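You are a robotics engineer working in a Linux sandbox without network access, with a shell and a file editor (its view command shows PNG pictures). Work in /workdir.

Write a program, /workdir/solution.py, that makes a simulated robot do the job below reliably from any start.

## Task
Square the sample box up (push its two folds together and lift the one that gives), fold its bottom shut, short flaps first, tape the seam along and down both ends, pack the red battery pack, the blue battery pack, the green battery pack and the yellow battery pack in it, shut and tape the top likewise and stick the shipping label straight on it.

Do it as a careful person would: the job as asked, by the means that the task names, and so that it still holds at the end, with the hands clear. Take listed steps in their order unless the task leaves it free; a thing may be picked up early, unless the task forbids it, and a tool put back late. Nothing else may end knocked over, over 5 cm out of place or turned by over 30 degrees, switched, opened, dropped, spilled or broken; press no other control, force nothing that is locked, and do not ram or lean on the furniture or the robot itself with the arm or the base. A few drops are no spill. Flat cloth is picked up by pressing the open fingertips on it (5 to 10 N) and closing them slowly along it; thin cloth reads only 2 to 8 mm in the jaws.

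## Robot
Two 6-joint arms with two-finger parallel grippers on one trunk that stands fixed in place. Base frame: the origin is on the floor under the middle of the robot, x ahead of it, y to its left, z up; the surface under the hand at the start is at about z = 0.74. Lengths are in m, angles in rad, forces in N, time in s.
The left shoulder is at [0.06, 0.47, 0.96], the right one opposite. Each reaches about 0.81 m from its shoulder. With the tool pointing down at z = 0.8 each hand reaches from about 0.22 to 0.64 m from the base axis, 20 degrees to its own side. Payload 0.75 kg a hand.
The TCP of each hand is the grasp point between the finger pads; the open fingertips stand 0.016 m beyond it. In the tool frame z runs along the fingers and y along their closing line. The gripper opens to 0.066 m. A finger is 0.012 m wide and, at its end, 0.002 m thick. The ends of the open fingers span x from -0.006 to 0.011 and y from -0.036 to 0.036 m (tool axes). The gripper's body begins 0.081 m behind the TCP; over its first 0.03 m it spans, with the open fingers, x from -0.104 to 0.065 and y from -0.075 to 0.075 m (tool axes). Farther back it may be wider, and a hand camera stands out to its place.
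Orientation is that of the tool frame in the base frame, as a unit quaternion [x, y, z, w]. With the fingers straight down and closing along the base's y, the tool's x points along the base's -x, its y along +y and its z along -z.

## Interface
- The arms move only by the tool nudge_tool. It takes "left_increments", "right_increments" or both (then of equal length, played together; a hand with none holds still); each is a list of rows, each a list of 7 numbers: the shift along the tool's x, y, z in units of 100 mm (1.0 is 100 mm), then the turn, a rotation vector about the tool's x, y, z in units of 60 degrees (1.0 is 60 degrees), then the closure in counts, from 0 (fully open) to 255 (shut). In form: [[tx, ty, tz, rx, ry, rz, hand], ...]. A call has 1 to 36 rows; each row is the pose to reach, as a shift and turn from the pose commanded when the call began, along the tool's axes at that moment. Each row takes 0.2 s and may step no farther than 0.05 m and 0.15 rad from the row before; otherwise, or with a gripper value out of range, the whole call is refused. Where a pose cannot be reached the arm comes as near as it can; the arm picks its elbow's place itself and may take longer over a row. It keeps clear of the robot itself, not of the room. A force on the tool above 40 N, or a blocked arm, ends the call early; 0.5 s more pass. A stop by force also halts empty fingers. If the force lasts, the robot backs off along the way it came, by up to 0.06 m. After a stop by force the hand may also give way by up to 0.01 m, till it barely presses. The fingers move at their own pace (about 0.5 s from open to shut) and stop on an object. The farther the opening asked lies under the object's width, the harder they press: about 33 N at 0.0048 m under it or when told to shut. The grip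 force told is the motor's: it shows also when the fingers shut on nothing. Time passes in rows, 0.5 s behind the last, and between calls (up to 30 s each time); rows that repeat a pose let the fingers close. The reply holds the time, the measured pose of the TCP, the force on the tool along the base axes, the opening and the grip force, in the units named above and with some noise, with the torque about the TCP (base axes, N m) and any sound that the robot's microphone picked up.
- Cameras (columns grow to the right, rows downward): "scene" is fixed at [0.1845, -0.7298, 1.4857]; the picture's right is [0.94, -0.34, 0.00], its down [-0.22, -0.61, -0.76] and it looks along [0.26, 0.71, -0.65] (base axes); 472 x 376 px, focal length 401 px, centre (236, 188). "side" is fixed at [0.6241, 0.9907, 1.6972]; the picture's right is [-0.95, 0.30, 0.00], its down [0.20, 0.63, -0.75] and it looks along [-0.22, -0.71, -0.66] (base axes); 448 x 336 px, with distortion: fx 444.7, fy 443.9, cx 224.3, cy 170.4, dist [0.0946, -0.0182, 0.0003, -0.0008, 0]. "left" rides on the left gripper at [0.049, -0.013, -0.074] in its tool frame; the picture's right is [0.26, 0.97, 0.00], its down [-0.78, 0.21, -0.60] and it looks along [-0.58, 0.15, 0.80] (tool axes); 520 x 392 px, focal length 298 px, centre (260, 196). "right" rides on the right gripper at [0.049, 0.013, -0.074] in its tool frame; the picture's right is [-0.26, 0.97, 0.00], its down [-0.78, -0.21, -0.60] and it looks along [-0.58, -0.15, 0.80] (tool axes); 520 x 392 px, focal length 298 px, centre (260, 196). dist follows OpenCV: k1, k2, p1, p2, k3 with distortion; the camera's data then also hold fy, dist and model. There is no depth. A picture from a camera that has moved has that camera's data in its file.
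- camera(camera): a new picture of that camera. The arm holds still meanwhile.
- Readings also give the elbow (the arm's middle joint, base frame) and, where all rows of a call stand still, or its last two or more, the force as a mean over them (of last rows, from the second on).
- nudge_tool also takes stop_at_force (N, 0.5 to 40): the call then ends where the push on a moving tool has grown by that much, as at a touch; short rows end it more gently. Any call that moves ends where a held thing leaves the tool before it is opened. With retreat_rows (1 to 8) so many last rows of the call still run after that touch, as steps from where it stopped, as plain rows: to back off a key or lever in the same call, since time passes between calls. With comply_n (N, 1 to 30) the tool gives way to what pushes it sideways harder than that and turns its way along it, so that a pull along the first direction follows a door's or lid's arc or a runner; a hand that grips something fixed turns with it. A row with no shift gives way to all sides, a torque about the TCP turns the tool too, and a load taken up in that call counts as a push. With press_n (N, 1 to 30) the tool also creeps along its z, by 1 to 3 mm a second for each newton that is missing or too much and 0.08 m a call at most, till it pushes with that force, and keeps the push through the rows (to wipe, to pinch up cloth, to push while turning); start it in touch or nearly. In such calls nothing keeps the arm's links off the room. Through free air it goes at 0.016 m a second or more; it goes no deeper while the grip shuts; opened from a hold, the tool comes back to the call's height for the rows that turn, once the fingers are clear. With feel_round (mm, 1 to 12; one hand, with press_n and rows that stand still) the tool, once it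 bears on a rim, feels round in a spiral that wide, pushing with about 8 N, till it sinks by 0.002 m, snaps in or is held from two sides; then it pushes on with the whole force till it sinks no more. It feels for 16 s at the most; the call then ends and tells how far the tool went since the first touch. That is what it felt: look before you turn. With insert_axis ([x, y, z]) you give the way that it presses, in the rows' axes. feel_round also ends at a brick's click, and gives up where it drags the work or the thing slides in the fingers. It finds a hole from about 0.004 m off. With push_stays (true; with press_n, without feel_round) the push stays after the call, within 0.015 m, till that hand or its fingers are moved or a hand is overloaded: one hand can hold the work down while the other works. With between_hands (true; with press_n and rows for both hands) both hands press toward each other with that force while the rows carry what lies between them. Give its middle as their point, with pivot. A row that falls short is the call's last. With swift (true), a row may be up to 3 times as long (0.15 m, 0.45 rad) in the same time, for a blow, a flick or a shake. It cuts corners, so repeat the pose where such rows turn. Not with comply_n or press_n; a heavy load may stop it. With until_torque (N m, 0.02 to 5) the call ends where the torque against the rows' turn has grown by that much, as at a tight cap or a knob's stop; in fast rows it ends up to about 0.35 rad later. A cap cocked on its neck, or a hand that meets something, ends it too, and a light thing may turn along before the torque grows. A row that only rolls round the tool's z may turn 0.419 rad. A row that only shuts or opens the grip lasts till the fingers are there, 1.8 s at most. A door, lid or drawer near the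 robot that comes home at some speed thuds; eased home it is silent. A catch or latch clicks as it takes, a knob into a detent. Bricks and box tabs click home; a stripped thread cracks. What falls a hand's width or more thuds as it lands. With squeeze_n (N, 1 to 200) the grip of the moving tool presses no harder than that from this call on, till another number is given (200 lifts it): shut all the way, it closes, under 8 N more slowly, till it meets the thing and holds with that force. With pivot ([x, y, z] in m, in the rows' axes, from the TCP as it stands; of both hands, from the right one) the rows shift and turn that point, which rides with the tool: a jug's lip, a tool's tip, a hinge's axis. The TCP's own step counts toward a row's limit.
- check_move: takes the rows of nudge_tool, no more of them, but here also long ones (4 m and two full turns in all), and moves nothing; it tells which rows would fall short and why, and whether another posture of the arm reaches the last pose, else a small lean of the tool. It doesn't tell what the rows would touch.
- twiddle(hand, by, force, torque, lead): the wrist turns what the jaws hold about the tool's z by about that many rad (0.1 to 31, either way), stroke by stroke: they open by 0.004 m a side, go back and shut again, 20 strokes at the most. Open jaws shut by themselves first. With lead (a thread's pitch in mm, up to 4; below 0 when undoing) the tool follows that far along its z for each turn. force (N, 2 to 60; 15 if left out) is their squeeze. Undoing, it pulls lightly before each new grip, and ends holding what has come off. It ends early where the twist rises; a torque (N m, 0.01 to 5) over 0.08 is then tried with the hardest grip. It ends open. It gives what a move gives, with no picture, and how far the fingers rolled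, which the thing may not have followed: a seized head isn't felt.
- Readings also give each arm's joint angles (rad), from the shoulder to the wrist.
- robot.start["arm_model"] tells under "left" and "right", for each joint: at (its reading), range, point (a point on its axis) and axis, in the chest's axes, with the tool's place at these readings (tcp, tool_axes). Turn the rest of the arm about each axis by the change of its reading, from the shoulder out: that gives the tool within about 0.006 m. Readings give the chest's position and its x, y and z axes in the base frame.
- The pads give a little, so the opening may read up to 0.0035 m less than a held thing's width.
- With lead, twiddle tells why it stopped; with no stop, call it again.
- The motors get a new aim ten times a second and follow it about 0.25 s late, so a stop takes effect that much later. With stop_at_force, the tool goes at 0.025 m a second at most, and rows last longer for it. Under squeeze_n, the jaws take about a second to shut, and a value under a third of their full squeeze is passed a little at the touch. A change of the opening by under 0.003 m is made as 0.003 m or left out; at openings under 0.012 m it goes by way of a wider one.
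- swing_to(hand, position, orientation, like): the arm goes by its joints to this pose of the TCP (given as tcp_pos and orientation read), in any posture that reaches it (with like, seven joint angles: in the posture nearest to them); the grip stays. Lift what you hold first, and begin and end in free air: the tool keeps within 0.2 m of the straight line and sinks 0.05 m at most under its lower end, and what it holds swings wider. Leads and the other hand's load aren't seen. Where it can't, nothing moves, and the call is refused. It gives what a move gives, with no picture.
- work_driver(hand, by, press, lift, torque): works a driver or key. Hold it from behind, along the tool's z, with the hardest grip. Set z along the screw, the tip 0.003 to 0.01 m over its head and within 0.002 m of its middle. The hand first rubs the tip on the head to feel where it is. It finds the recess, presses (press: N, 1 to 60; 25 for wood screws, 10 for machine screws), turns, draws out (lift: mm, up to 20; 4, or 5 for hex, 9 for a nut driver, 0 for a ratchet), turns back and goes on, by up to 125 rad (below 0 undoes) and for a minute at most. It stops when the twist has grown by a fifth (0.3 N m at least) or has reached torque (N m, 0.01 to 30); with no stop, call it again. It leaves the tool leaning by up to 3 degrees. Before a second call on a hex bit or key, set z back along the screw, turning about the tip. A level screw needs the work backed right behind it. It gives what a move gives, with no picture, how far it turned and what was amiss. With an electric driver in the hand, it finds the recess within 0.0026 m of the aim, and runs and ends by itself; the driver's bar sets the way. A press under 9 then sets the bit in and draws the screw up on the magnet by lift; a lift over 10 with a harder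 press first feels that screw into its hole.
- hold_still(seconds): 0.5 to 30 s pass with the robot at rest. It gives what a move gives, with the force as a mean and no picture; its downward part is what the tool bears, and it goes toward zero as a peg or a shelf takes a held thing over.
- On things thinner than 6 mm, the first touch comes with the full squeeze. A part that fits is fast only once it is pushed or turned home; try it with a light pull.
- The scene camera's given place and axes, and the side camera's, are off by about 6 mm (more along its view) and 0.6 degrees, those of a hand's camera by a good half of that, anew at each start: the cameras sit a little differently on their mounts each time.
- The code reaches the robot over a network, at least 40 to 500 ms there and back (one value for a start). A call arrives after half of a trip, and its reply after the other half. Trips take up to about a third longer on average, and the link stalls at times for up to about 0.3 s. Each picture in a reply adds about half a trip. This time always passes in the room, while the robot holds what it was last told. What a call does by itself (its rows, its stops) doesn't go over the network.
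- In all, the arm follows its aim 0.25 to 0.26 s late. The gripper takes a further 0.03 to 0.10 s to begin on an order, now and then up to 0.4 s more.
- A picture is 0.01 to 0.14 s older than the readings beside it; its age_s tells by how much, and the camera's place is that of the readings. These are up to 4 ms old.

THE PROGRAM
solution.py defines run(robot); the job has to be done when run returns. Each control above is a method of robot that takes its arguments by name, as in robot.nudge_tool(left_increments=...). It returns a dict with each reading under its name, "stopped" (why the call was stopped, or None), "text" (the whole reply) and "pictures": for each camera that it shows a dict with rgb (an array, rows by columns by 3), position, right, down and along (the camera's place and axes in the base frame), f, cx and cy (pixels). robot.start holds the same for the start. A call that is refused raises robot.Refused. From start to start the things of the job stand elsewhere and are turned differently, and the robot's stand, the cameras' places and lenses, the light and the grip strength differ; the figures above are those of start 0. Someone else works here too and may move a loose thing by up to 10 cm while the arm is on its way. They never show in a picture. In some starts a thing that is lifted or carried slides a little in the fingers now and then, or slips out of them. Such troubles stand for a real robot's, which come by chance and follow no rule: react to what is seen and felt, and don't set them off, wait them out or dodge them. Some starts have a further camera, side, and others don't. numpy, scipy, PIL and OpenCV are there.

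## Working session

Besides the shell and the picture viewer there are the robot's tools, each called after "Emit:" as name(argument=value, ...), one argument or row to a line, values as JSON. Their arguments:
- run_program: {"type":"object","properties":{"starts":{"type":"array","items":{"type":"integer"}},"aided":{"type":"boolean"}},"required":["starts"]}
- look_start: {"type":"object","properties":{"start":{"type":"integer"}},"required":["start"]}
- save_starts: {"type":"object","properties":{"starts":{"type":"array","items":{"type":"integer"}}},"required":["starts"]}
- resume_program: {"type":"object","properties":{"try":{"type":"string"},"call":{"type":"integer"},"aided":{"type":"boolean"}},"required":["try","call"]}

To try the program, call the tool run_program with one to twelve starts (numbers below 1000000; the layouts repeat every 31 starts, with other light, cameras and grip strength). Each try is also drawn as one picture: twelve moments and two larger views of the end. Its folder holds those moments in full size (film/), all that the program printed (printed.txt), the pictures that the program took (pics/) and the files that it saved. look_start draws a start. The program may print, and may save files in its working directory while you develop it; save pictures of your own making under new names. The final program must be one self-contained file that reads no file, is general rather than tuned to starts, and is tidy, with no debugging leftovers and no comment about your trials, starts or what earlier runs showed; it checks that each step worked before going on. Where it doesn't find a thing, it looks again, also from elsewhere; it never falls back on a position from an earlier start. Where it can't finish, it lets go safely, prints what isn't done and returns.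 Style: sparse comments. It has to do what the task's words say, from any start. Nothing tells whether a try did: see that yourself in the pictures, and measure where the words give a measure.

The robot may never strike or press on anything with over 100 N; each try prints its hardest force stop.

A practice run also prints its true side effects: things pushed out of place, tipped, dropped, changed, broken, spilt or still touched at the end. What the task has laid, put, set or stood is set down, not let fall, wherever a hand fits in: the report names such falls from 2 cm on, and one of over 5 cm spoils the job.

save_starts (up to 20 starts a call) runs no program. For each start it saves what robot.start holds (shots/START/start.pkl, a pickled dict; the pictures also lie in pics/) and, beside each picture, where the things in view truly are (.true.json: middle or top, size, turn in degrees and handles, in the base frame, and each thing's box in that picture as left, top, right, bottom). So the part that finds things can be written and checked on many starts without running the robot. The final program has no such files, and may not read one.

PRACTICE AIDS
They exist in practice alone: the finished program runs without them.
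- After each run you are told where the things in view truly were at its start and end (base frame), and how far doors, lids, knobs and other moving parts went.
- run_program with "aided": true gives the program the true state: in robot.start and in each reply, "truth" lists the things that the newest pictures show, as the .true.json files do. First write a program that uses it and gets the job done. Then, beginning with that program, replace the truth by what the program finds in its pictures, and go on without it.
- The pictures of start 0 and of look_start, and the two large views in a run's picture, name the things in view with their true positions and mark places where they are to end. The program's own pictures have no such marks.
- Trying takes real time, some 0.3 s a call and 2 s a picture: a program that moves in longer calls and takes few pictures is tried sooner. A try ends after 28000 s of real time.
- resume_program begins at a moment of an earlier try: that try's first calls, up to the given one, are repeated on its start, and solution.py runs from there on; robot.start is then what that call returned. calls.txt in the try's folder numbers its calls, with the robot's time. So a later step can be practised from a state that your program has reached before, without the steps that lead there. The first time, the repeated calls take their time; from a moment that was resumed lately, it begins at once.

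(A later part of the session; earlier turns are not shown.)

Emit:
run_program(
  starts=[166,169,170,171,175,176,180,182,185,162],
  aided=true,
)

```text
start 166: the program ran to its end; ended at 2739 s after 1098 calls; force stops 0; side effects: none; picture: runs/068_start166/film.png
truly, at the start (base frame, m): sample box middle [0.315, -0.154, 0.742], turned -93.0 degrees; battery pack middle [0.324, 0.073, 0.75], turned -158.0 degrees; sample box inside top [0.275, -0.152, 0.818], turned -93.0 degrees; battery pack middle [0.319, 0.192, 0.75], turned 10.0 degrees; battery pack middle [0.441, 0.086, 0.75], turned -77.0 degrees; battery pack middle [0.571, -0.013, 0.75], turned -128.0 degrees; shipping label middle [0.562, 0.13, 0.815], turned -70.0 degrees; sample box left top flap middle [0.396, -0.123, 0.748], turned to 0.0 degrees (shut 90.0, open 0.0); sample box front top flap middle [0.398, -0.159, 0.742], turned to 0.0 degrees (shut 90.0, open 0.0); sample box left wall middle [0.317, -0.119, 0.748], turned to 2.0 degrees (shut 90.0, open 0.0); sample box back top flap middle [0.39, -0.308, 0.751], turned to 0.0 degrees (shut 90.0, open 0.0); sample box back wall middle [0.307, -0.304, 0.751], turned to 178.0 degrees (shut 90.0, open 0.0); sample box left bottom flap middle [0.237, -0.115, 0.748], turned to 0.0 degrees (shut 90.0, open 0.0); sample box front bottom flap middle [0.231, -0.15, 0.742], turned to 0.0 degrees (shut 90.0, open 0.0); sample box back bottom flap middle [0.223, -0.299, 0.751], turned to 0.0 degrees (shut 90.0, open 0.0); label feeder middle [0.586, 0.139, 0.777], turned -70.0 degrees
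truly, at the end (base frame, m): sample box middle [0.378, -0.085, 0.787], turned -175.0 degrees; shipping label middle [0.393, 0.014, 0.835], turned -85.0 degrees; clipboard middle [0.45, 0.325, 0.746], turned -88.0 degrees; red tape gun middle [0.446, -0.527, 0.769], turned -2.0 degrees; sample box front top flap middle [0.375, -0.047, 0.833], turned to 90.2 degrees (shut 90.0, open 0.0); sample box back top flap middle [0.364, 0.029, 0.833], turned to 90.3 degrees (shut 90.0, open 0.0)
truly, parts that move: sample box left top flap turns from 90 (shut) to 0 (open) degrees: 0 at the start, 0 to 145.3 on the way, 90 at the end; sample box front top flap turns from 90 (shut) to 0 (open) degrees: 0 at the start, -83.3 to 90.3 on the way, 90.2 at the end; sample box left wall turns from 90 (shut) to 0 (open) degrees: 2 at the start, 2 to 135 on the way, 87.9 at the end; sample box back top flap turns from 90 (shut) to 0 (open) degrees: 0 at the start, -79.5 to 90.3 on the way, 90.3 at the end; sample box back wall turns from 90 (shut) to 0 (open) degrees: 178 at the start, 45 to 178 on the way, 92.1 at the end; sample box left bottom flap turns from 90 (shut) to 0 (open) degrees: 0 at the start, 0 to 153.6 on the way, 89.7 at the end; sample box front bottom flap turns from 90 (shut) to 0 (open) degrees: 0 at the start, 0 to 90.4 on the way, 90 at the end; sample box back bottom flap turns from 90 (shut) to 0 (open) degrees: 0 at the start, 0 to 90.4 on the way, 90 at the end
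['== 22 stick the label on [1042] t=2602']
trouble: stopped in row 27 (right hand): the held thing left the tool; the commanded pose is now the measured one Trouble['tape:2135', 'lay_strip:2210', 'return_gun:2101', 'go:444']
trouble: stopped in row 29 (right hand): the held thing left the tool; the commanded pose is now the measured one Trouble['tape:2135', 'lay_strip:2170', 'go:444', 'sweep:369']
trouble: stopped in row 10 (right hand): the held thing left the tool; the commanded pose is now the measured one Trouble['tape:2135', 'lay_strip:2170', 'go:444', 'sweep:369']
DONE t=2739

start 169: the program ran to its end; ended at 1827 s after 860 calls; force stops 0; side effects: none; picture: runs/068_start169/film.png
truly, at the start (base frame, m): sample box middle [0.517, -0.193, 0.742], turned -102.0 degrees; battery pack middle [0.377, 0.0, 0.75], turned 82.0 degrees; sample box inside top [0.478, -0.185, 0.818], turned -102.0 degrees; battery pack middle [0.308, 0.135, 0.75], turned 60.0 degrees; battery pack middle [0.481, 0.007, 0.75], turned -1.0 degrees; battery pack middle [0.446, 0.111, 0.75], turned 10.0 degrees; shipping label middle [0.61, 0.029, 0.815], turned -65.0 degrees; sample box front bottom flap middle [0.435, -0.176, 0.742], turned to 0.0 degrees (shut 90.0, open 0.0); sample box left bottom flap middle [0.446, -0.142, 0.748], turned to 0.0 degrees (shut 90.0, open 0.0); sample box back bottom flap middle [0.403, -0.322, 0.751], turned to 0.0 degrees (shut 90.0, open 0.0); sample box left wall middle [0.524, -0.159, 0.748], turned to 2.0 degrees (shut 90.0, open 0.0); sample box right bottom flap middle [0.4, -0.357, 0.744], turned to -0.0 degrees (shut 90.0, open 0.0); sample box back wall middle [0.485, -0.34, 0.751], turned to 178.0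 degrees (shut 90.0, open 0.0); sample box right wall middle [0.478, -0.374, 0.744], turned to 2.0 degrees (shut 90.0, open 0.0); sample box left top flap middle [0.602, -0.175, 0.748], turned to 0.0 degrees (shut 90.0, open 0.0); sample box front top flap middle [0.599, -0.21, 0.742], turned to 0.0 degrees (shut 90.0, open 0.0)
truly, at the end (base frame, m): sample box middle [0.376, -0.108, 0.787], turned 180.0 degrees; shipping label middle [0.402, -0.018, 0.835], turned -91.0 degrees; sample box front top flap middle [0.376, -0.07, 0.833], turned to 90.2 degrees (shut 90.0, open 0.0); red tape gun middle [0.502, -0.533, 0.769], turned 8.0 degrees; clipboard middle [0.5, 0.275, 0.746], turned -88.0 degrees
truly, parts that move: sample box front bottom flap turns from 90 (shut) to 0 (open) degrees: 0 at the start, 0 to 90.3 on the way, 90 at the end; sample box left bottom flap turns from 90 (shut) to 0 (open) degrees: 0 at the start, 0 to 153.7 on the way, 89.7 at the end; sample box back bottom flap turns from 90 (shut) to 0 (open) degrees: 0 at the start, 0 to 90.3 on the way, 90 at the end; sample box left wall turns from 90 (shut) to 0 (open) degrees: 2 at the start, 2 to 135 on the way, 88 at the end; sample box right bottom flap turns from 90 (shut) to 0 (open) degrees: -0 at the start, -0 to 152.7 on the way, 89.7 at the end; sample box back wall turns from 90 (shut) to 0 (open) degrees: 178 at the start, 45 to 178 on the way, 92 at the end; sample box right wall turns from 90 (shut) to 0 (open) degrees: 2 at the start, 2 to 135 on the way, 88 at the end; sample box left top flap turns from 90 (shut) to 0 (open) degrees: 0 at the start, 0 to 153.4 on the way, 91.2 at the end
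['== 22 stick the label on [804] t=1703']
DONE t=1827

start 170: the program ran to its end; ended at 2026 s after 980 calls; force stops 0; side effects: none; picture: runs/068_start170/film.png
truly, at the start (base frame, m): battery pack middle [0.332, 0.027, 0.75], turned 4.0 degrees; sample box inside top [0.45, -0.2, 0.818], turned -79.0 degrees; battery pack middle [0.327, 0.141, 0.75], turned -8.0 degrees; battery pack middle [0.485, 0.017, 0.75], turned 104.0 degrees; battery pack middle [0.494, 0.123, 0.75], turned 6.0 degrees; shipping label middle [0.618, 0.092, 0.815], turned -79.0 degrees; sample box left bottom flap middle [0.404, -0.173, 0.748], turned to 0.0 degrees (shut 90.0, open 0.0); sample box front bottom flap middle [0.406, -0.208, 0.742], turned to 0.0 degrees (shut 90.0, open 0.0); sample box left wall middle [0.482, -0.159, 0.748], turned to 2.0 degrees (shut 90.0, open 0.0); sample box left top flap middle [0.561, -0.144, 0.748], turned to 0.0 degrees (shut 90.0, open 0.0); sample box back bottom flap middle [0.434, -0.356, 0.751], turned to 0.0 degrees (shut 90.0, open 0.0); sample box front top flap middle [0.571, -0.178, 0.742], turned to 0.0 degrees (shut 90.0, open 0.0); sample box back wall middle [0.516, -0.34, 0.751], turned to 178.0 degrees (shut 90.0, open 0.0); sample box back top flap middle [0.598, -0.325, 0.751], turned to 0.0 degrees (shut 90.0, open 0.0); clipboard middle [0.5, 0.275, 0.746], turned -88.0 degrees
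truly, at the end (base frame, m): sample box middle [0.361, -0.079, 0.787], turned -176.0 degrees; shipping label middle [0.371, 0.036, 0.835], turned -85.0 degrees; red tape gun middle [0.501, -0.527, 0.769], turned 12.0 degrees; clipboard middle [0.5, 0.275, 0.746], turned -88.0 degrees; sample box front top flap middle [0.358, -0.041, 0.833], turned to 90.3 degrees (shut 90.0, open 0.0); sample box back top flap middle [0.348, 0.036, 0.833], turned to 90.4 degrees (shut 90.0, open 0.0); sample box back wall middle [0.345, 0.074, 0.787], turned to 92.1 degrees (shut 90.0, open 0.0)
truly, parts that move: sample box left bottom flap turns from 90 (shut) to 0 (open) degrees: 0 at the start, 0 to 153 on the way, 89.7 at the end; sample box front bottom flap turns from 90 (shut) to 0 (open) degrees: 0 at the start, 0 to 90.4 on the way, 90 at the end; sample box left wall turns from 90 (shut) to 0 (open) degrees: 2 at the start, 2 to 135 on the way, 87.9 at the end; sample box left top flap turns from 90 (shut) to 0 (open) degrees: 0 at the start, 0 to 152.8 on the way, 90.6 at the end; sample box back bottom flap turns from 90 (shut) to 0 (open) degrees: 0 at the start, 0 to 90.4 on the way, 90 at the end; sample box front top flap turns from 90 (shut) to 0 (open) degrees: 0 at the start, -87.2 to 90.4 on the way, 90.3 at the end; sample box back wall turns from 90 (shut) to 0 (open) degrees: 178 at the start, 45 to 178 on the way, 92.1 at the end; sample box back top flap turns from 90 (shut) to 0 (open) degrees: 0 at the start, -87.2 to 90.4 on the way, 90.4 at the end
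['== 22 stick the label on [888] t=1833']
trouble: stopped in row 3 (left hand): the held thing left the tool; the commanded pose is now the measured one Trouble['set_down:1458', 'follow:358', 'play:326', 'call:340']
trouble: stopped in row 11 (right hand): the held thing left the tool; the commanded pose is now the measured one Trouble['tape:2135', 'lay_strip:2170', 'go:444', 'sweep:369']
trouble: stopped in row 7 (left hand): the held thing left the tool; the commanded pose is now the measured one Trouble['stick_label:2268', 'lay_label:2304', 'follow:358', 'play:326']
DONE t=2026

start 171: the program ran to its end; ended at 2263 s after 1043 calls; force stops 0; side effects: none; picture: runs/068_start171/film.png
truly, at the start (base frame, m): battery pack middle [0.333, 0.008, 0.75], turned 3.0 degrees; sample box inside top [0.505, -0.19, 0.818], turned -87.0 degrees; battery pack middle [0.302, -0.135, 0.75], turned -64.0 degrees; battery pack middle [0.467, 0.024, 0.75], turned 4.0 degrees; battery pack middle [0.473, 0.109, 0.75], turned 8.0 degrees; shipping label middle [0.59, 0.066, 0.815], turned -90.0 degrees; sample box left bottom flap middle [0.463, -0.157, 0.748], turned to 0.0 degrees (shut 90.0, open 0.0); sample box front bottom flap middle [0.461, -0.193, 0.742], turned to 0.0 degrees (shut 90.0, open 0.0); clipboard middle [0.5, 0.275, 0.746], turned -88.0 degrees; label feeder middle [0.616, 0.066, 0.777], turned -90.0 degrees; sample box left wall middle [0.542, -0.152, 0.748], turned to 2.0 degrees (shut 90.0, open 0.0); sample box back bottom flap middle [0.47, -0.342, 0.751], turned to 0.0 degrees (shut 90.0, open 0.0); sample box right bottom flap middle [0.476, -0.377, 0.744], turned to -0.0 degrees (shut 90.0, open 0.0); sample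 box back wall middle [0.553, -0.337, 0.751], turned to 178.0 degrees (shut 90.0, open 0.0); sample box left top flap middle [0.622, -0.148, 0.748], turned to 0.0 degrees (shut 90.0, open 0.0); sample box front top flap middle [0.628, -0.182, 0.742], turned to 0.0 degrees (shut 90.0, open 0.0)
truly, at the end (base frame, m): sample box middle [0.364, -0.108, 0.787], turned -180.0 degrees; shipping label middle [0.388, -0.003, 0.836], turned -89.0 degrees; sample box front top flap middle [0.364, -0.07, 0.833], turned to 90.2 degrees (shut 90.0, open 0.0); clipboard middle [0.5, 0.275, 0.746], turned -88.0 degrees; red tape gun middle [0.515, -0.519, 0.769], turned 2.0 degrees; sample box right top flap middle [0.287, -0.03, 0.829], turned to 90.8 degrees (shut 90.0, open 0.0)
truly, parts that move: sample box left bottom flap turns from 90 (shut) to 0 (open) degrees: 0 at the start, 0 to 153.3 on the way, 89.7 at the end; sample box front bottom flap turns from 90 (shut) to 0 (open) degrees: 0 at the start, -0.2 to 90.3 on the way, 90 at the end; sample box left wall turns from 90 (shut) to 0 (open) degrees: 2 at the start, 2 to 135 on the way, 87.4 at the end; sample box back bottom flap turns from 90 (shut) to 0 (open) degrees: 0 at the start, 0 to 90.4 on the way, 90 at the end; sample box right bottom flap turns from 90 (shut) to 0 (open) degrees: -0 at the start, -0.1 to 153.7 on the way, 89.7 at the end; sample box back wall turns from 90 (shut) to 0 (open) degrees: 178 at the start, 45 to 178 on the way, 92.6 at the end; sample box left top flap turns from 90 (shut) to 0 (open) degrees: 0 at the start, 0 to 153.5 on the way, 90.9 at the end; sample box front top flap turns from 90 (shut) to 0 (open) degrees: 0 at the start, -83.2 to 90.4 on the way, 90.2 at the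 end
['== 22 stick the label on [913] t=2018']
trouble: stopped in row 28 (right hand): the held thing left the tool; the commanded pose is now the measured one Trouble['tape:2135', 'lay_strip:2210', 'return_gun:2101', 'go:444']
trouble: stopped in row 7 (left hand): the held thing left the tool; the commanded pose is now the measured one Trouble['stick_label:2268', 'lay_label:2304', 'follow:358', 'play:326']
trouble: stopped in row 4 (left hand): the held thing left the tool; the commanded pose is now the measured one Trouble['stick_label:2268', 'lay_label:2304', 'follow:358', 'play:326']
DONE t=2263

start 175: the program ran to its end; ended at 2178 s after 939 calls; force stops 0; side effects: none; picture: runs/068_start175/film.png
truly, at the start (base frame, m): battery pack middle [0.336, 0.002, 0.75], turned -5.0 degrees; sample box inside top [0.292, -0.185, 0.818], turned -76.0 degrees; battery pack middle [0.328, 0.111, 0.75], turned 144.0 degrees; battery pack middle [0.614, -0.125, 0.75], turned 41.0 degrees; battery pack middle [0.47, 0.116, 0.75], turned -21.0 degrees; shipping label middle [0.63, 0.1, 0.815], turned -95.0 degrees; sample box left wall middle [0.322, -0.142, 0.748], turned to 2.0 degrees (shut 90.0, open 0.0); sample box back wall middle [0.366, -0.321, 0.751], turned to 178.0 degrees (shut 90.0, open 0.0); sample box front top flap middle [0.412, -0.156, 0.742], turned to 0.0 degrees (shut 90.0, open 0.0); sample box left top flap middle [0.4, -0.123, 0.748], turned to 0.0 degrees (shut 90.0, open 0.0); sample box back top flap middle [0.448, -0.301, 0.751], turned to 0.0 degrees (shut 90.0, open 0.0); sample box left bottom flap middle [0.244, -0.161, 0.748], turned to 0.0 degrees (shut 90.0, open 0.0); sample box front bottom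 flap middle [0.249, -0.196, 0.742], turned to 0.0 degrees (shut 90.0, open 0.0); sample box back bottom flap middle [0.285, -0.341, 0.751], turned to 0.0 degrees (shut 90.0, open 0.0); sample box right wall middle [0.375, -0.356, 0.744], turned to 2.0 degrees (shut 90.0, open 0.0); sample box right top flap middle [0.452, -0.337, 0.744], turned to -0.0 degrees (shut 90.0, open 0.0)
truly, at the end (base frame, m): sample box middle [0.377, -0.096, 0.787], turned 179.0 degrees; shipping label middle [0.407, 0.01, 0.835], turned -92.0 degrees; red tape gun middle [0.456, -0.539, 0.769], turned -1.0 degrees; sample box front top flap middle [0.378, -0.057, 0.833], turned to 90.3 degrees (shut 90.0, open 0.0); clipboard middle [0.5, 0.275, 0.746], turned -88.0 degrees
truly, parts that move: sample box left wall turns from 90 (shut) to 0 (open) degrees: 2 at the start, 2 to 135 on the way, 87.6 at the end; sample box back wall turns from 90 (shut) to 0 (open) degrees: 178 at the start, 45 to 178 on the way, 92.4 at the end; sample box front top flap turns from 90 (shut) to 0 (open) degrees: 0 at the start, -86 to 90.4 on the way, 90.3 at the end; sample box left top flap turns from 90 (shut) to 0 (open) degrees: 0 at the start, 0 to 153.9 on the way, 91.6 at the end; sample box back top flap turns from 90 (shut) to 0 (open) degrees: 0 at the start, -89.4 to 90.4 on the way, 90.3 at the end; sample box left bottom flap turns from 90 (shut) to 0 (open) degrees: 0 at the start, 0 to 148.6 on the way, 89.7 at the end; sample box front bottom flap turns from 90 (shut) to 0 (open) degrees: 0 at the start, -1.5 to 90.3 on the way, 90 at the end; sample box back bottom flap turns from 90 (shut) to 0 (open) degrees: 0 at the start, 0 to 90.4 on the way, 90 at the end
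['== 22 stick the label on [876] t=2028']
trouble: stopped in row 6 (left hand): the held thing left the tool; the commanded pose is now the measured one Trouble['set_down:1458', 'follow:358', 'play:326', 'call:340']
trouble: stopped in row 1 (left hand): the held thing left the tool; the commanded pose is now the measured one Trouble['stick_label:2268', 'lay_label:2309', 'over_label:2328', 'go:444']
DONE t=2178

start 176: the program ran to its end; ended at 819 s after 430 calls; force stops 0; side effects: none; picture: runs/068_start176/film.png
truly, at the start (base frame, m): battery pack middle [0.324, 0.007, 0.75], turned -153.0 degrees; sample box inside top [0.389, -0.169, 0.818], turned -116.0 degrees; battery pack middle [0.33, 0.114, 0.75], turned 0.0 degrees; battery pack middle [0.611, -0.076, 0.75], turned 58.0 degrees; battery pack middle [0.469, 0.044, 0.75], turned -171.0 degrees; shipping label middle [0.617, 0.112, 0.815], turned -88.0 degrees; sample box front bottom flap middle [0.349, -0.149, 0.742], turned to 0.0 degrees (shut 90.0, open 0.0); sample box left bottom flap middle [0.368, -0.12, 0.748], turned to 0.0 degrees (shut 90.0, open 0.0); sample box back bottom flap middle [0.282, -0.284, 0.751], turned to 0.0 degrees (shut 90.0, open 0.0); sample box left wall middle [0.44, -0.155, 0.748], turned to 2.0 degrees (shut 90.0, open 0.0); sample box back wall middle [0.357, -0.321, 0.751], turned to 178.0 degrees (shut 90.0, open 0.0); sample box right wall middle [0.342, -0.353, 0.744], turned to 2.0 degrees (shut 90.0, open 0.0); sample box left top flap middle [0.511, -0.191, 0.748], turned to 0.0 degrees (shut 90.0, open 0.0); sample box front top flap middle [0.499, -0.224, 0.742], turned to 0.0 degrees (shut 90.0, open 0.0); sample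 box back top flap middle [0.433, -0.358, 0.751], turned to 0.0 degrees (shut 90.0, open 0.0); clipboard middle [0.5, 0.275, 0.746], turned -88.0 degrees
truly, at the end (base frame, m): battery pack middle [0.329, 0.214, 0.77], turned -89.0 degrees; sample box inside top [0.348, -0.088, 0.818], turned -96.0 degrees; battery pack middle [0.309, 0.324, 0.75], turned 0.0 degrees; battery pack middle [0.65, -0.049, 0.75], turned 56.0 degrees; battery pack middle [0.329, 0.215, 0.75], turned -89.0 degrees; shipping label middle [0.617, 0.112, 0.815], turned -88.0 degrees; sample box right bottom flap middle [0.29, -0.268, 0.744], turned to -0.0 degrees (shut 90.0, open 0.0); sample box right wall middle [0.369, -0.276, 0.744], turned to 2.0 degrees (shut 90.0, open 0.0); sample box back bottom flap middle [0.289, -0.233, 0.751], turned to 0.0 degrees (shut 90.0, open 0.0); sample box back wall middle [0.373, -0.241, 0.751], turned to 178.0 degrees (shut 90.0, open 0.0); sample box right top flap middle [0.449, -0.284, 0.744], turned to -0.0 degrees (shut 90.0, open 0.0); sample box back top flap middle [0.456, -0.25, 0.751], turned to 0.0 degrees (shut 90.0, open 0.0); red tape gun middle [0.504, -0.497, 0.769], turned 18.0 degrees; clipboard middle [0.5, 0.275, 0.746], turned -88.0 degrees
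truly, parts that move: sample box front bottom flap turns from 90 (shut) to 0 (open) degrees: 0 at the start, 0 to 0.1 on the way, 0.1 at the end; sample box left bottom flap turns from 90 (shut) to 0 (open) degrees: 0 at the start, 0 to 0 on the way, 0 at the end; sample box back bottom flap turns from 90 (shut) to 0 (open) degrees: 0 at the start, 0 to 0 on the way, 0 at the end; sample box left wall turns from 90 (shut) to 0 (open) degrees: 2 at the start, 2 to 2 on the way, 2 at the end; sample box back wall turns from 90 (shut) to 0 (open) degrees: 178 at the start, 178 to 178 on the way, 178 at the end; sample box right wall turns from 90 (shut) to 0 (open) degrees: 2 at the start, 2 to 2 on the way, 2 at the end; sample box left top flap turns from 90 (shut) to 0 (open) degrees: 0 at the start, 0 to 0.1 on the way, 0.1 at the end; sample box front top flap turns from 90 (shut) to 0 (open) degrees: 0 at the start, 0 to 0.3 on the way, 0.3 at the end
['== 3 fetch the far packs [327] t=613']
trouble: the green is out of reach Trouble['tidy:1528', 'set_aside:1516', 'drag:1587']
trouble: the green is out of reach Trouble['tidy:1528', 'set_aside:1516', 'drag:1587']
trouble: the green is out of reach Trouble['tidy:1528', 'set_aside:1516', 'drag:1587']
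FAILED Trouble('all attempts have failed') [('attempt', 1300)]

start 180: the program ran to its end; ended at 1945 s after 861 calls; force stops 0; side effects: none; picture: runs/068_start180/film.png
truly, at the start (base frame, m): sample box middle [0.44, -0.113, 0.742], turned -68.0 degrees; battery pack middle [0.326, 0.105, 0.75], turned -4.0 degrees; sample box inside top [0.403, -0.128, 0.818], turned -68.0 degrees; battery pack middle [0.306, 0.211, 0.75], turned 68.0 degrees; battery pack middle [0.456, 0.074, 0.75], turned -14.0 degrees; battery pack middle [0.488, 0.178, 0.75], turned 18.0 degrees; shipping label middle [0.613, 0.084, 0.815], turned -90.0 degrees; clipboard middle [0.5, 0.325, 0.746], turned -88.0 degrees; sample box left bottom flap middle [0.353, -0.111, 0.748], turned to 0.0 degrees (shut 90.0, open 0.0); sample box front bottom flap middle [0.362, -0.145, 0.742], turned to 0.0 degrees (shut 90.0, open 0.0); sample box left wall middle [0.427, -0.081, 0.748], turned to 2.0 degrees (shut 90.0, open 0.0); label feeder middle [0.639, 0.084, 0.777], turned -90.0 degrees; sample box left top flap middle [0.501, -0.051, 0.748], turned to 0.0 degrees (shut 90.0, open 0.0); sample box back bottom flap middle [0.418, -0.284, 0.751], turned to 0.0 degrees (shut 90.0, open 0.0); sample box front top flap middle [0.518, -0.082, 0.742], turned to 0.0 degrees (shut 90.0, open 0.0); sample box back wall middle [0.496, -0.252, 0.751], turned to 178.0 degrees (shut 90.0, open 0.0)
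truly, at the end (base frame, m): sample box middle [0.373, -0.107, 0.787], turned -179.0 degrees; shipping label middle [0.388, 0.0, 0.835], turned -90.0 degrees; red tape gun middle [0.488, -0.453, 0.769], turned 7.0 degrees; sample box front top flap middle [0.372, -0.069, 0.833], turned to 90.3 degrees (shut 90.0, open 0.0); clipboard middle [0.5, 0.325, 0.746], turned -88.0 degrees; sample box right top flap middle [0.295, -0.03, 0.828], turned to 91.1 degrees (shut 90.0, open 0.0)
truly, parts that move: sample box left bottom flap turns from 90 (shut) to 0 (open) degrees: 0 at the start, 0 to 153.1 on the way, 89.7 at the end; sample box front bottom flap turns from 90 (shut) to 0 (open) degrees: 0 at the start, -1.3 to 90.4 on the way, 90 at the end; sample box left wall turns from 90 (shut) to 0 (open) degrees: 2 at the start, 2 to 135 on the way, 87.5 at the end; sample box left top flap turns from 90 (shut) to 0 (open) degrees: 0 at the start, 0 to 154.1 on the way, 92.8 at the end; sample box back bottom flap turns from 90 (shut) to 0 (open) degrees: 0 at the start, 0 to 90.4 on the way, 90 at the end; sample box front top flap turns from 90 (shut) to 0 (open) degrees: 0 at the start, -84.6 to 90.4 on the way, 90.3 at the end; sample box back wall turns from 90 (shut) to 0 (open) degrees: 178 at the start, 45 to 178 on the way, 92.5 at the end; sample box right bottom flap turns from 90 (shut) to 0 (open) degrees: -0 at the start, -0 to 153.4 on the way, 89.7 at the end
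['== 22 stick the label on [804] t=1812']
trouble: stopped in row 15 (left hand): the held thing left the tool; the commanded pose is now the measured one Trouble['set_down:1458', 'follow:358', 'play:326', 'call:340']
DONE t=1945

start 182: the program ran to its end; ended at 2094 s after 1079 calls; force stops 0; side effects: none; picture: runs/068_start182/film.png
truly, at the start (base frame, m): sample box middle [0.455, -0.115, 0.742], turned -90.0 degrees; battery pack middle [0.381, 0.045, 0.75], turned -11.0 degrees; sample box inside top [0.415, -0.115, 0.818], turned -90.0 degrees; battery pack middle [0.329, 0.157, 0.75], turned -63.0 degrees; battery pack middle [0.543, 0.096, 0.75], turned 172.0 degrees; battery pack middle [0.525, 0.175, 0.75], turned 4.0 degrees; shipping label middle [0.66, 0.12, 0.815], turned -90.0 degrees; sample box left bottom flap middle [0.375, -0.08, 0.748], turned to 0.0 degrees (shut 90.0, open 0.0); sample box front bottom flap middle [0.371, -0.115, 0.742], turned to 0.0 degrees (shut 90.0, open 0.0); sample box left wall middle [0.455, -0.08, 0.748], turned to 2.0 degrees (shut 90.0, open 0.0); sample box back bottom flap middle [0.371, -0.265, 0.751], turned to 0.0 degrees (shut 90.0, open 0.0); sample box back wall middle [0.455, -0.265, 0.751], turned to 178.0 degrees (shut 90.0, open 0.0); sample box right bottom flap middle [0.375, -0.3, 0.744], turned to -0.0 degrees (shut 90.0, open 0.0); sample box left top flap middle [0.535, -0.08, 0.748], turned to 0.0 degrees (shut 90.0, open 0.0); sample box front top flap middle [0.539, -0.115, 0.742], turned to 0.0 degrees (shut 90.0, open 0.0); sample box right wall middle [0.455, -0.3, 0.744], turned to 2.0 degrees (shut 90.0, open 0.0)
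truly, at the end (base frame, m): sample box middle [0.37, -0.088, 0.787], turned -179.0 degrees; shipping label middle [0.387, 0.021, 0.835], turned -88.0 degrees; red tape gun middle [0.508, -0.495, 0.769], turned 9.0 degrees; sample box front top flap middle [0.369, -0.05, 0.833], turned to 90.1 degrees (shut 90.0, open 0.0)
truly, parts that move: sample box left bottom flap turns from 90 (shut) to 0 (open) degrees: 0 at the start, 0 to 153.5 on the way, 89.7 at the end; sample box front bottom flap turns from 90 (shut) to 0 (open) degrees: 0 at the start, 0 to 90.3 on the way, 90 at the end; sample box left wall turns from 90 (shut) to 0 (open) degrees: 2 at the start, 2 to 135 on the way, 87.4 at the end; sample box back bottom flap turns from 90 (shut) to 0 (open) degrees: 0 at the start, 0 to 90.3 on the way, 90 at the end; sample box back wall turns from 90 (shut) to 0 (open) degrees: 178 at the start, 45 to 178 on the way, 92.6 at the end; sample box right bottom flap turns from 90 (shut) to 0 (open) degrees: -0 at the start, -0 to 154 on the way, 89.7 at the end; sample box left top flap turns from 90 (shut) to 0 (open) degrees: 0 at the start, 0 to 150.8 on the way, 90 at the end; sample box front top flap turns from 90 (shut) to 0 (open) degrees: 0 at the start, -80.6 to 90.3 on the way, 90.1 at the end
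['== 22 stick the label on [878] t=1694']
trouble: the label is not on the box Trouble['stick_label:2270']
DONE t=2094

start 185: the program ran to its end; ended at 2189 s after 1075 calls; force stops 1, the hardest at 46 N; side effects: none; picture: runs/068_start185/film.png
truly, at the start (base frame, m): sample box middle [0.478, -0.063, 0.742], turned -86.0 degrees; battery pack middle [0.341, 0.128, 0.75], turned 3.0 degrees; sample box inside top [0.439, -0.066, 0.818], turned -86.0 degrees; battery pack middle [0.349, 0.231, 0.75], turned 17.0 degrees; battery pack middle [0.568, 0.156, 0.75], turned -24.0 degrees; battery pack middle [0.485, 0.272, 0.75], turned 26.0 degrees; shipping label middle [0.688, 0.256, 0.815], turned -89.0 degrees; sample box left bottom flap middle [0.396, -0.034, 0.748], turned to 0.0 degrees (shut 90.0, open 0.0); sample box front bottom flap middle [0.394, -0.069, 0.742], turned to 0.0 degrees (shut 90.0, open 0.0); sample box left wall middle [0.476, -0.028, 0.748], turned to 2.0 degrees (shut 90.0, open 0.0); sample box back bottom flap middle [0.405, -0.218, 0.751], turned to 0.0 degrees (shut 90.0, open 0.0); sample box back wall middle [0.488, -0.213, 0.751], turned to 178.0 degrees (shut 90.0, open 0.0); sample box left top flap middle [0.556, -0.023, 0.748], turned to 0.0 degrees (shut 90.0, open 0.0); clipboard middle [0.55, 0.425, 0.746], turned -88.0 degrees; sample box front top flap middle [0.562, -0.058, 0.742], turned to 0.0 degrees (shut 90.0, open 0.0)
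truly, at the end (base frame, m): sample box middle [0.387, -0.088, 0.787], turned -175.0 degrees; shipping label middle [0.397, 0.01, 0.835], turned -85.0 degrees; spare tape roll middle [0.41, -0.585, 0.764], turned 90.0 degrees; red tape gun middle [0.55, -0.412, 0.769], turned 8.0 degrees; sample box front top flap middle [0.383, -0.05, 0.833], turned to 90.2 degrees (shut 90.0, open 0.0); clipboard middle [0.55, 0.425, 0.746], turned -88.0 degrees
truly, parts that move: sample box left bottom flap turns from 90 (shut) to 0 (open) degrees: 0 at the start, 0 to 153.1 on the way, 89.7 at the end; sample box front bottom flap turns from 90 (shut) to 0 (open) degrees: 0 at the start, 0 to 90.3 on the way, 90 at the end; sample box left wall turns from 90 (shut) to 0 (open) degrees: 2 at the start, 2 to 135 on the way, 87.5 at the end; sample box back bottom flap turns from 90 (shut) to 0 (open) degrees: 0 at the start, 0 to 90.3 on the way, 90 at the end; sample box back wall turns from 90 (shut) to 0 (open) degrees: 178 at the start, 45 to 178 on the way, 92.5 at the end; sample box left top flap turns from 90 (shut) to 0 (open) degrees: 0 at the start, 0 to 146.8 on the way, 90 at the end; sample box front top flap turns from 90 (shut) to 0 (open) degrees: 0 at the start, -81.7 to 90.3 on the way, 90.2 at the end; sample box back top flap turns from 90 (shut) to 0 (open) degrees: 0 at the start, -84.5 to 90.3 on the way, 90.3 at the end
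['== 22 stick the label on [989] t=2019']
trouble: the tape does not hold the seam and both ends Trouble['tape:2138']
trouble: the tape does not hold the seam and both ends Trouble['tape:2138']
trouble: stopped in row 1 (left hand): the force on the tool passed its limit at 46 N (the readings are from after the stop); the commanded pose is now the measured one Trouble['stick_label:2268', 'la
DONE t=2189

start 162: the program ran to its end; ended at 2089 s after 1085 calls; force stops 0; side effects: none; picture: runs/068_start162/film.png
truly, at the start (base frame, m): sample box middle [0.33, -0.153, 0.742], turned -81.0 degrees; battery pack middle [0.333, 0.025, 0.75], turned 17.0 degrees; sample box inside top [0.291, -0.16, 0.818], turned -81.0 degrees; battery pack middle [0.332, 0.121, 0.75], turned 7.0 degrees; battery pack middle [0.469, 0.024, 0.75], turned 8.0 degrees; battery pack middle [0.462, 0.119, 0.75], turned -9.0 degrees; shipping label middle [0.611, 0.031, 0.815], turned -70.0 degrees; sample box front top flap middle [0.413, -0.141, 0.742], turned to 0.0 degrees (shut 90.0, open 0.0); sample box left wall middle [0.324, -0.119, 0.748], turned to 2.0 degrees (shut 90.0, open 0.0); sample box left top flap middle [0.403, -0.106, 0.748], turned to 0.0 degrees (shut 90.0, open 0.0); sample box back wall middle [0.353, -0.302, 0.751], turned to 178.0 degrees (shut 90.0, open 0.0); sample box back top flap middle [0.436, -0.289, 0.751], turned to 0.0 degrees (shut 90.0, open 0.0); sample box front bottom flap middle [0.247, -0.166, 0.742], turned to 0.0 degrees (shut 90.0, open 0.0); sample box left bottom flap middle [0.245, -0.131, 0.748], turned to 0.0 degrees (shut 90.0, open 0.0); sample box back bottom flap middle [0.27, -0.315, 0.751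], turned to 0.0 degrees (shut 90.0, open 0.0); clipboard middle [0.5, 0.275, 0.746], turned -88.0 degrees
truly, at the end (base frame, m): sample box middle [0.371, -0.082, 0.787], turned -178.0 degrees; shipping label middle [0.552, 0.024, 0.785], turned -70.0 degrees; red tape gun middle [0.465, -0.501, 0.769], turned 21.0 degrees; clipboard middle [0.505, 0.277, 0.746], turned -87.0 degrees; sample box back top flap middle [0.36, 0.033, 0.833], turned to 90.3 degrees (shut 90.0, open 0.0); sample box front top flap middle [0.369, -0.044, 0.833], turned to 90.3 degrees (shut 90.0, open 0.0); sample box back wall middle [0.359, 0.071, 0.787], turned to 92.5 degrees (shut 90.0, open 0.0)
truly, parts that move: sample box front top flap turns from 90 (shut) to 0 (open) degrees: 0 at the start, -85.5 to 90.3 on the way, 90.3 at the end; sample box left wall turns from 90 (shut) to 0 (open) degrees: 2 at the start, 2 to 135 on the way, 87.5 at the end; sample box left top flap turns from 90 (shut) to 0 (open) degrees: 0 at the start, 0 to 150.9 on the way, 90 at the end; sample box back wall turns from 90 (shut) to 0 (open) degrees: 178 at the start, 45 to 178 on the way, 92.5 at the end; sample box back top flap turns from 90 (shut) to 0 (open) degrees: 0 at the start, -81.5 to 90.4 on the way, 90.3 at the end; sample box front bottom flap turns from 90 (shut) to 0 (open) degrees: 0 at the start, -1.8 to 90.3 on the way, 90 at the end; sample box left bottom flap turns from 90 (shut) to 0 (open) degrees: 0 at the start, 0 to 153 on the way, 89.7 at the end; sample box back bottom flap turns from 90 (shut) to 0 (open) degrees: 0 at the start, 0 to 90.3 on the way, 90 at the end
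['== 22 stick the label on [939] t=1840']
trouble: the label is out of reach Trouble['stick_label:2268', 'lay_label:2290']
trouble: the label is out of reach Trouble['stick_label:2268', 'lay_label:2290']
trouble: the label is out of reach Trouble['stick_label:2268', 'lay_label:2290']
FAILED Trouble('all attempts have failed') [('attempt', 1300)]
```

```bash
cd /workdir; cat tr.sh; sh tr.sh 068 | cut -c1-190 | head -70
```

```text
for r in "$@"; do for d in runs/$r*/; do echo "### $d"; awk '/^== /{s=$2" "$3" "$4} /trouble|heard|stopped|False|looks=[023]|out of reach/{print s": "$0}' $d/out.txt | grep -v "heard: snap$" | cut -c1-170 | head -${N:-12}; done; done
### runs/068_start162/
1 clear the:    [123] ['tidy:1528', 'set_aside:1507'] stopped in row 3 (left hand): the held thing left the tool; the commanded pose is now the measured one
1 clear the: trouble: stopped in row 3 (left hand): the held thing left the tool; the commanded pose is now the measured one Trouble['set_down:1458', 'follow:358', 'play:
1 clear the:    [177] ['tidy:1528', 'set_aside:1507'] stopped in row 4 (left hand): the held thing left the tool; the commanded pose is now the measured one
1 clear the: trouble: stopped in row 4 (left hand): the held thing left the tool; the commanded pose is now the measured one Trouble['set_down:1458', 'follow:358', 'play:
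5 stand the:   [309] near box False share 0.10 moved 0.6 0.3 -1.0 -0.1
11 turn the:   [520] near box False share 0.16 moved -0.9 0.1 -0.1 -0.0
17 pack the:    [706] ['pack:1557', 'carry:1468'] stopped in row 7 (left hand): the held thing left the tool; the commanded pose is now the measured one
17 pack the: trouble: stopped in row 7 (left hand): the held thing left the tool; the commanded pose is now the measured one Trouble['set_down:1458', 'follow:358', 'play:
22 stick the:    [957] ['stick_label:2268', 'lay_label:2304'] stopped in row 6 (right hand): the held thing left the tool; the commanded pose is now the measured one
22 stick the: trouble: stopped in row 6 (right hand): the held thing left the tool; the commanded pose is now the measured one Trouble['stick_label:2268', 'lay_label:2304
22 stick the:    [991] ['stick_label:2268', 'lay_label:2304'] stopped in row 5 (right hand): the held thing left the tool; the commanded pose is now the measured one
22 stick the: trouble: stopped in row 5 (right hand): the held thing left the tool; the commanded pose is now the measured one Trouble['stick_label:2268', 'lay_label:2304
### runs/068_start166/
9 tape the:    [409] ['tape:2135', 'lay_strip:2210'] heard: thud | stopped in row 27 (right hand): the held thing left the tool; the commanded pose is now the measured on
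9 tape the: trouble: stopped in row 27 (right hand): the held thing left the tool; the commanded pose is now the measured one Trouble['tape:2135', 'lay_strip:2210', 'retu
10 put the:   [507] gun k=1 looks=2 share 0.70 at 556.1 -391.9 149.7 -0.7 -90.0 -20.6 | err -0.5 -1.0 0.5 -20.7 0.0 0.0
11 turn the:    [544] ['turn_over:1851', 'tip_box:1810'] left hand out of reach, approached as far as the arm can: row 16 (row 16: the arm can't take that pose from this 
11 turn the:   [567] near box False share 0.20 moved -0.0 -1.3 -0.3 -0.0
20 tape the:    [818] ['tape:2135', 'lay_strip:2170'] stopped in row 29 (right hand): the held thing left the tool; the commanded pose is now the measured one
20 tape the: trouble: stopped in row 29 (right hand): the held thing left the tool; the commanded pose is now the measured one Trouble['tape:2135', 'lay_strip:2170', 'go:
20 tape the:    [915] ['tape:2135', 'lay_strip:2170'] stopped in row 10 (right hand): the held thing left the tool; the commanded pose is now the measured one
20 tape the: trouble: stopped in row 10 (right hand): the held thing left the tool; the commanded pose is now the measured one Trouble['tape:2135', 'lay_strip:2170', 'go:
### runs/068_start169/
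### runs/068_start170/
11 turn the:   [477] near box False share 0.17 moved -0.6 0.3 0.1 0.0
15 pack the:    [592] ['pack:1557', 'carry:1468'] stopped in row 3 (left hand): the held thing left the tool; the commanded pose is now the measured one
15 pack the: trouble: stopped in row 3 (left hand): the held thing left the tool; the commanded pose is now the measured one Trouble['set_down:1458', 'follow:358', 'play:
20 tape the:    [756] ['tape:2135', 'lay_strip:2170'] stopped in row 11 (right hand): the held thing left the tool; the commanded pose is now the measured one
20 tape the: trouble: stopped in row 11 (right hand): the held thing left the tool; the commanded pose is now the measured one Trouble['tape:2135', 'lay_strip:2170', 'go:
22 stick the:    [908] ['stick_label:2268', 'lay_label:2304'] stopped in row 7 (left hand): the held thing left the tool; the commanded pose is now the measured one
22 stick the: trouble: stopped in row 7 (left hand): the held thing left the tool; the commanded pose is now the measured one Trouble['stick_label:2268', 'lay_label:2304'
### runs/068_start171/
9 tape the:    [426] ['tape:2135', 'lay_strip:2210'] heard: thud | stopped in row 28 (right hand): the held thing left the tool; the commanded pose is now the measured on
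9 tape the: trouble: stopped in row 28 (right hand): the held thing left the tool; the commanded pose is now the measured one Trouble['tape:2135', 'lay_strip:2210', 'retu
10 put the:   [527] gun k=1 looks=3 share 0.68 at 543.1 -366.7 120.9 -1.2 -91.5 -21.5 | err -0.0 0.2 1.3 -21.2 0.0 0.0
22 stick the:    [932] ['stick_label:2268', 'lay_label:2304'] stopped in row 7 (left hand): the held thing left the tool; the commanded pose is now the measured one
22 stick the: trouble: stopped in row 7 (left hand): the held thing left the tool; the commanded pose is now the measured one Trouble['stick_label:2268', 'lay_label:2304'
22 stick the:    [966] ['stick_label:2268', 'lay_label:2304'] stopped in row 4 (left hand): the held thing left the tool; the commanded pose is now the measured one
22 stick the: trouble: stopped in row 4 (left hand): the held thing left the tool; the commanded pose is now the measured one Trouble['stick_label:2268', 'lay_label:2304'
22 stick the:   [985] label k=0 looks=2 share 0.92 at 567.5 74.4 0.7 0.7 | err 0.2 1.0 -1.9 2.5
### runs/068_start175/
5 stand the:   [285] near box False share 0.17 moved -4.8 -4.7 0.1 0.4
11 turn the:   [501] near box False share 0.16 moved 0.3 0.2 -0.3 0.0
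15 pack the:    [604] ['pack:1557', 'carry:1468'] heard: thud | stopped in row 6 (left hand): the held thing left the tool; the commanded pose is now the measured one
15 pack the: trouble: stopped in row 6 (left hand): the held thing left the tool; the commanded pose is now the measured one Trouble['set_down:1458', 'follow:358', 'play:
22 stick the:    [896] ['stick_label:2268', 'lay_label:2309'] stopped in row 1 (left hand): the held thing left the tool; the commanded pose is now the measured one
22 stick the: trouble: stopped in row 1 (left hand): the held thing left the tool; the commanded pose is now the measured one Trouble['stick_label:2268', 'lay_label:2309'
### runs/068_start176/
2 bring the: trouble: the flat box does not come to its place Trouble['bring_box:1675']
3 fetch the: trouble: the green is out of reach Trouble['tidy:1528', 'set_aside:1516', 'drag:1587']
3 fetch the: trouble: the green is out of reach Trouble['tidy:1528', 'set_aside:1516', 'drag:1587']
3 fetch the: trouble: the green is out of reach Trouble['tidy:1528', 'set_aside:1516', 'drag:1587']
3 fetch the: trouble: the green is out of reach Trouble['tidy:1528', 'set_aside:1516', 'drag:1587']
3 fetch the: trouble: the green is out of reach Trouble['tidy:1528', 'set_aside:1516', 'drag:1587']
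3 fetch the: trouble: the green is out of reach Trouble['tidy:1528', 'set_aside:1516', 'drag:1587']
### runs/068_start180/
1 clear the:    [156] ['tidy:1528', 'set_aside:1507'] stopped in row 15 (left hand): the held thing left the tool; the commanded pose is now the measured one
1 clear the: trouble: stopped in row 15 (left hand): the held thing left the tool; the commanded pose is now the measured one Trouble['set_down:1458', 'follow:358', 'play
11 turn the:    [451] ['turn_over:1851', 'tip_box:1810'] right hand out of reach, approached as far as the arm can: row 21 (row 21: the arm can't take that pose from this
11 turn the:   [470] near box False share 0.19 moved 0.2 0.8 -0.9 0.0
20 tape the:    [757] ['tape:2135', 'lay_strip:2194'] heard: snap, rip
20 tape the:    [772] ['tape:2135', 'lay_strip:2207'] heard: snap, rip
### runs/068_start182/
15 pack the:   [633] near blue False share 0.55 moved 4.8 3.9 -0.0 0.1
22 stick the:   [1005] label k=1 looks=2 share 0.00 at 660.8 112.3 -0.6 -0.0 | err -0.4 -0.1 -0.0 -0.3
22 stick the: trouble: the label is not on the box Trouble['stick_label:2270']
### runs/068_start185/
9 tape the: trouble: the tape does not hold the seam and both ends Trouble['tape:2138']
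11 turn the:    [525] ['turn_over:1851', 'tip_box:1810'] right hand out of reach, approached as far as the arm can: row 13 (row 13: the arm can't take that pose from this
```

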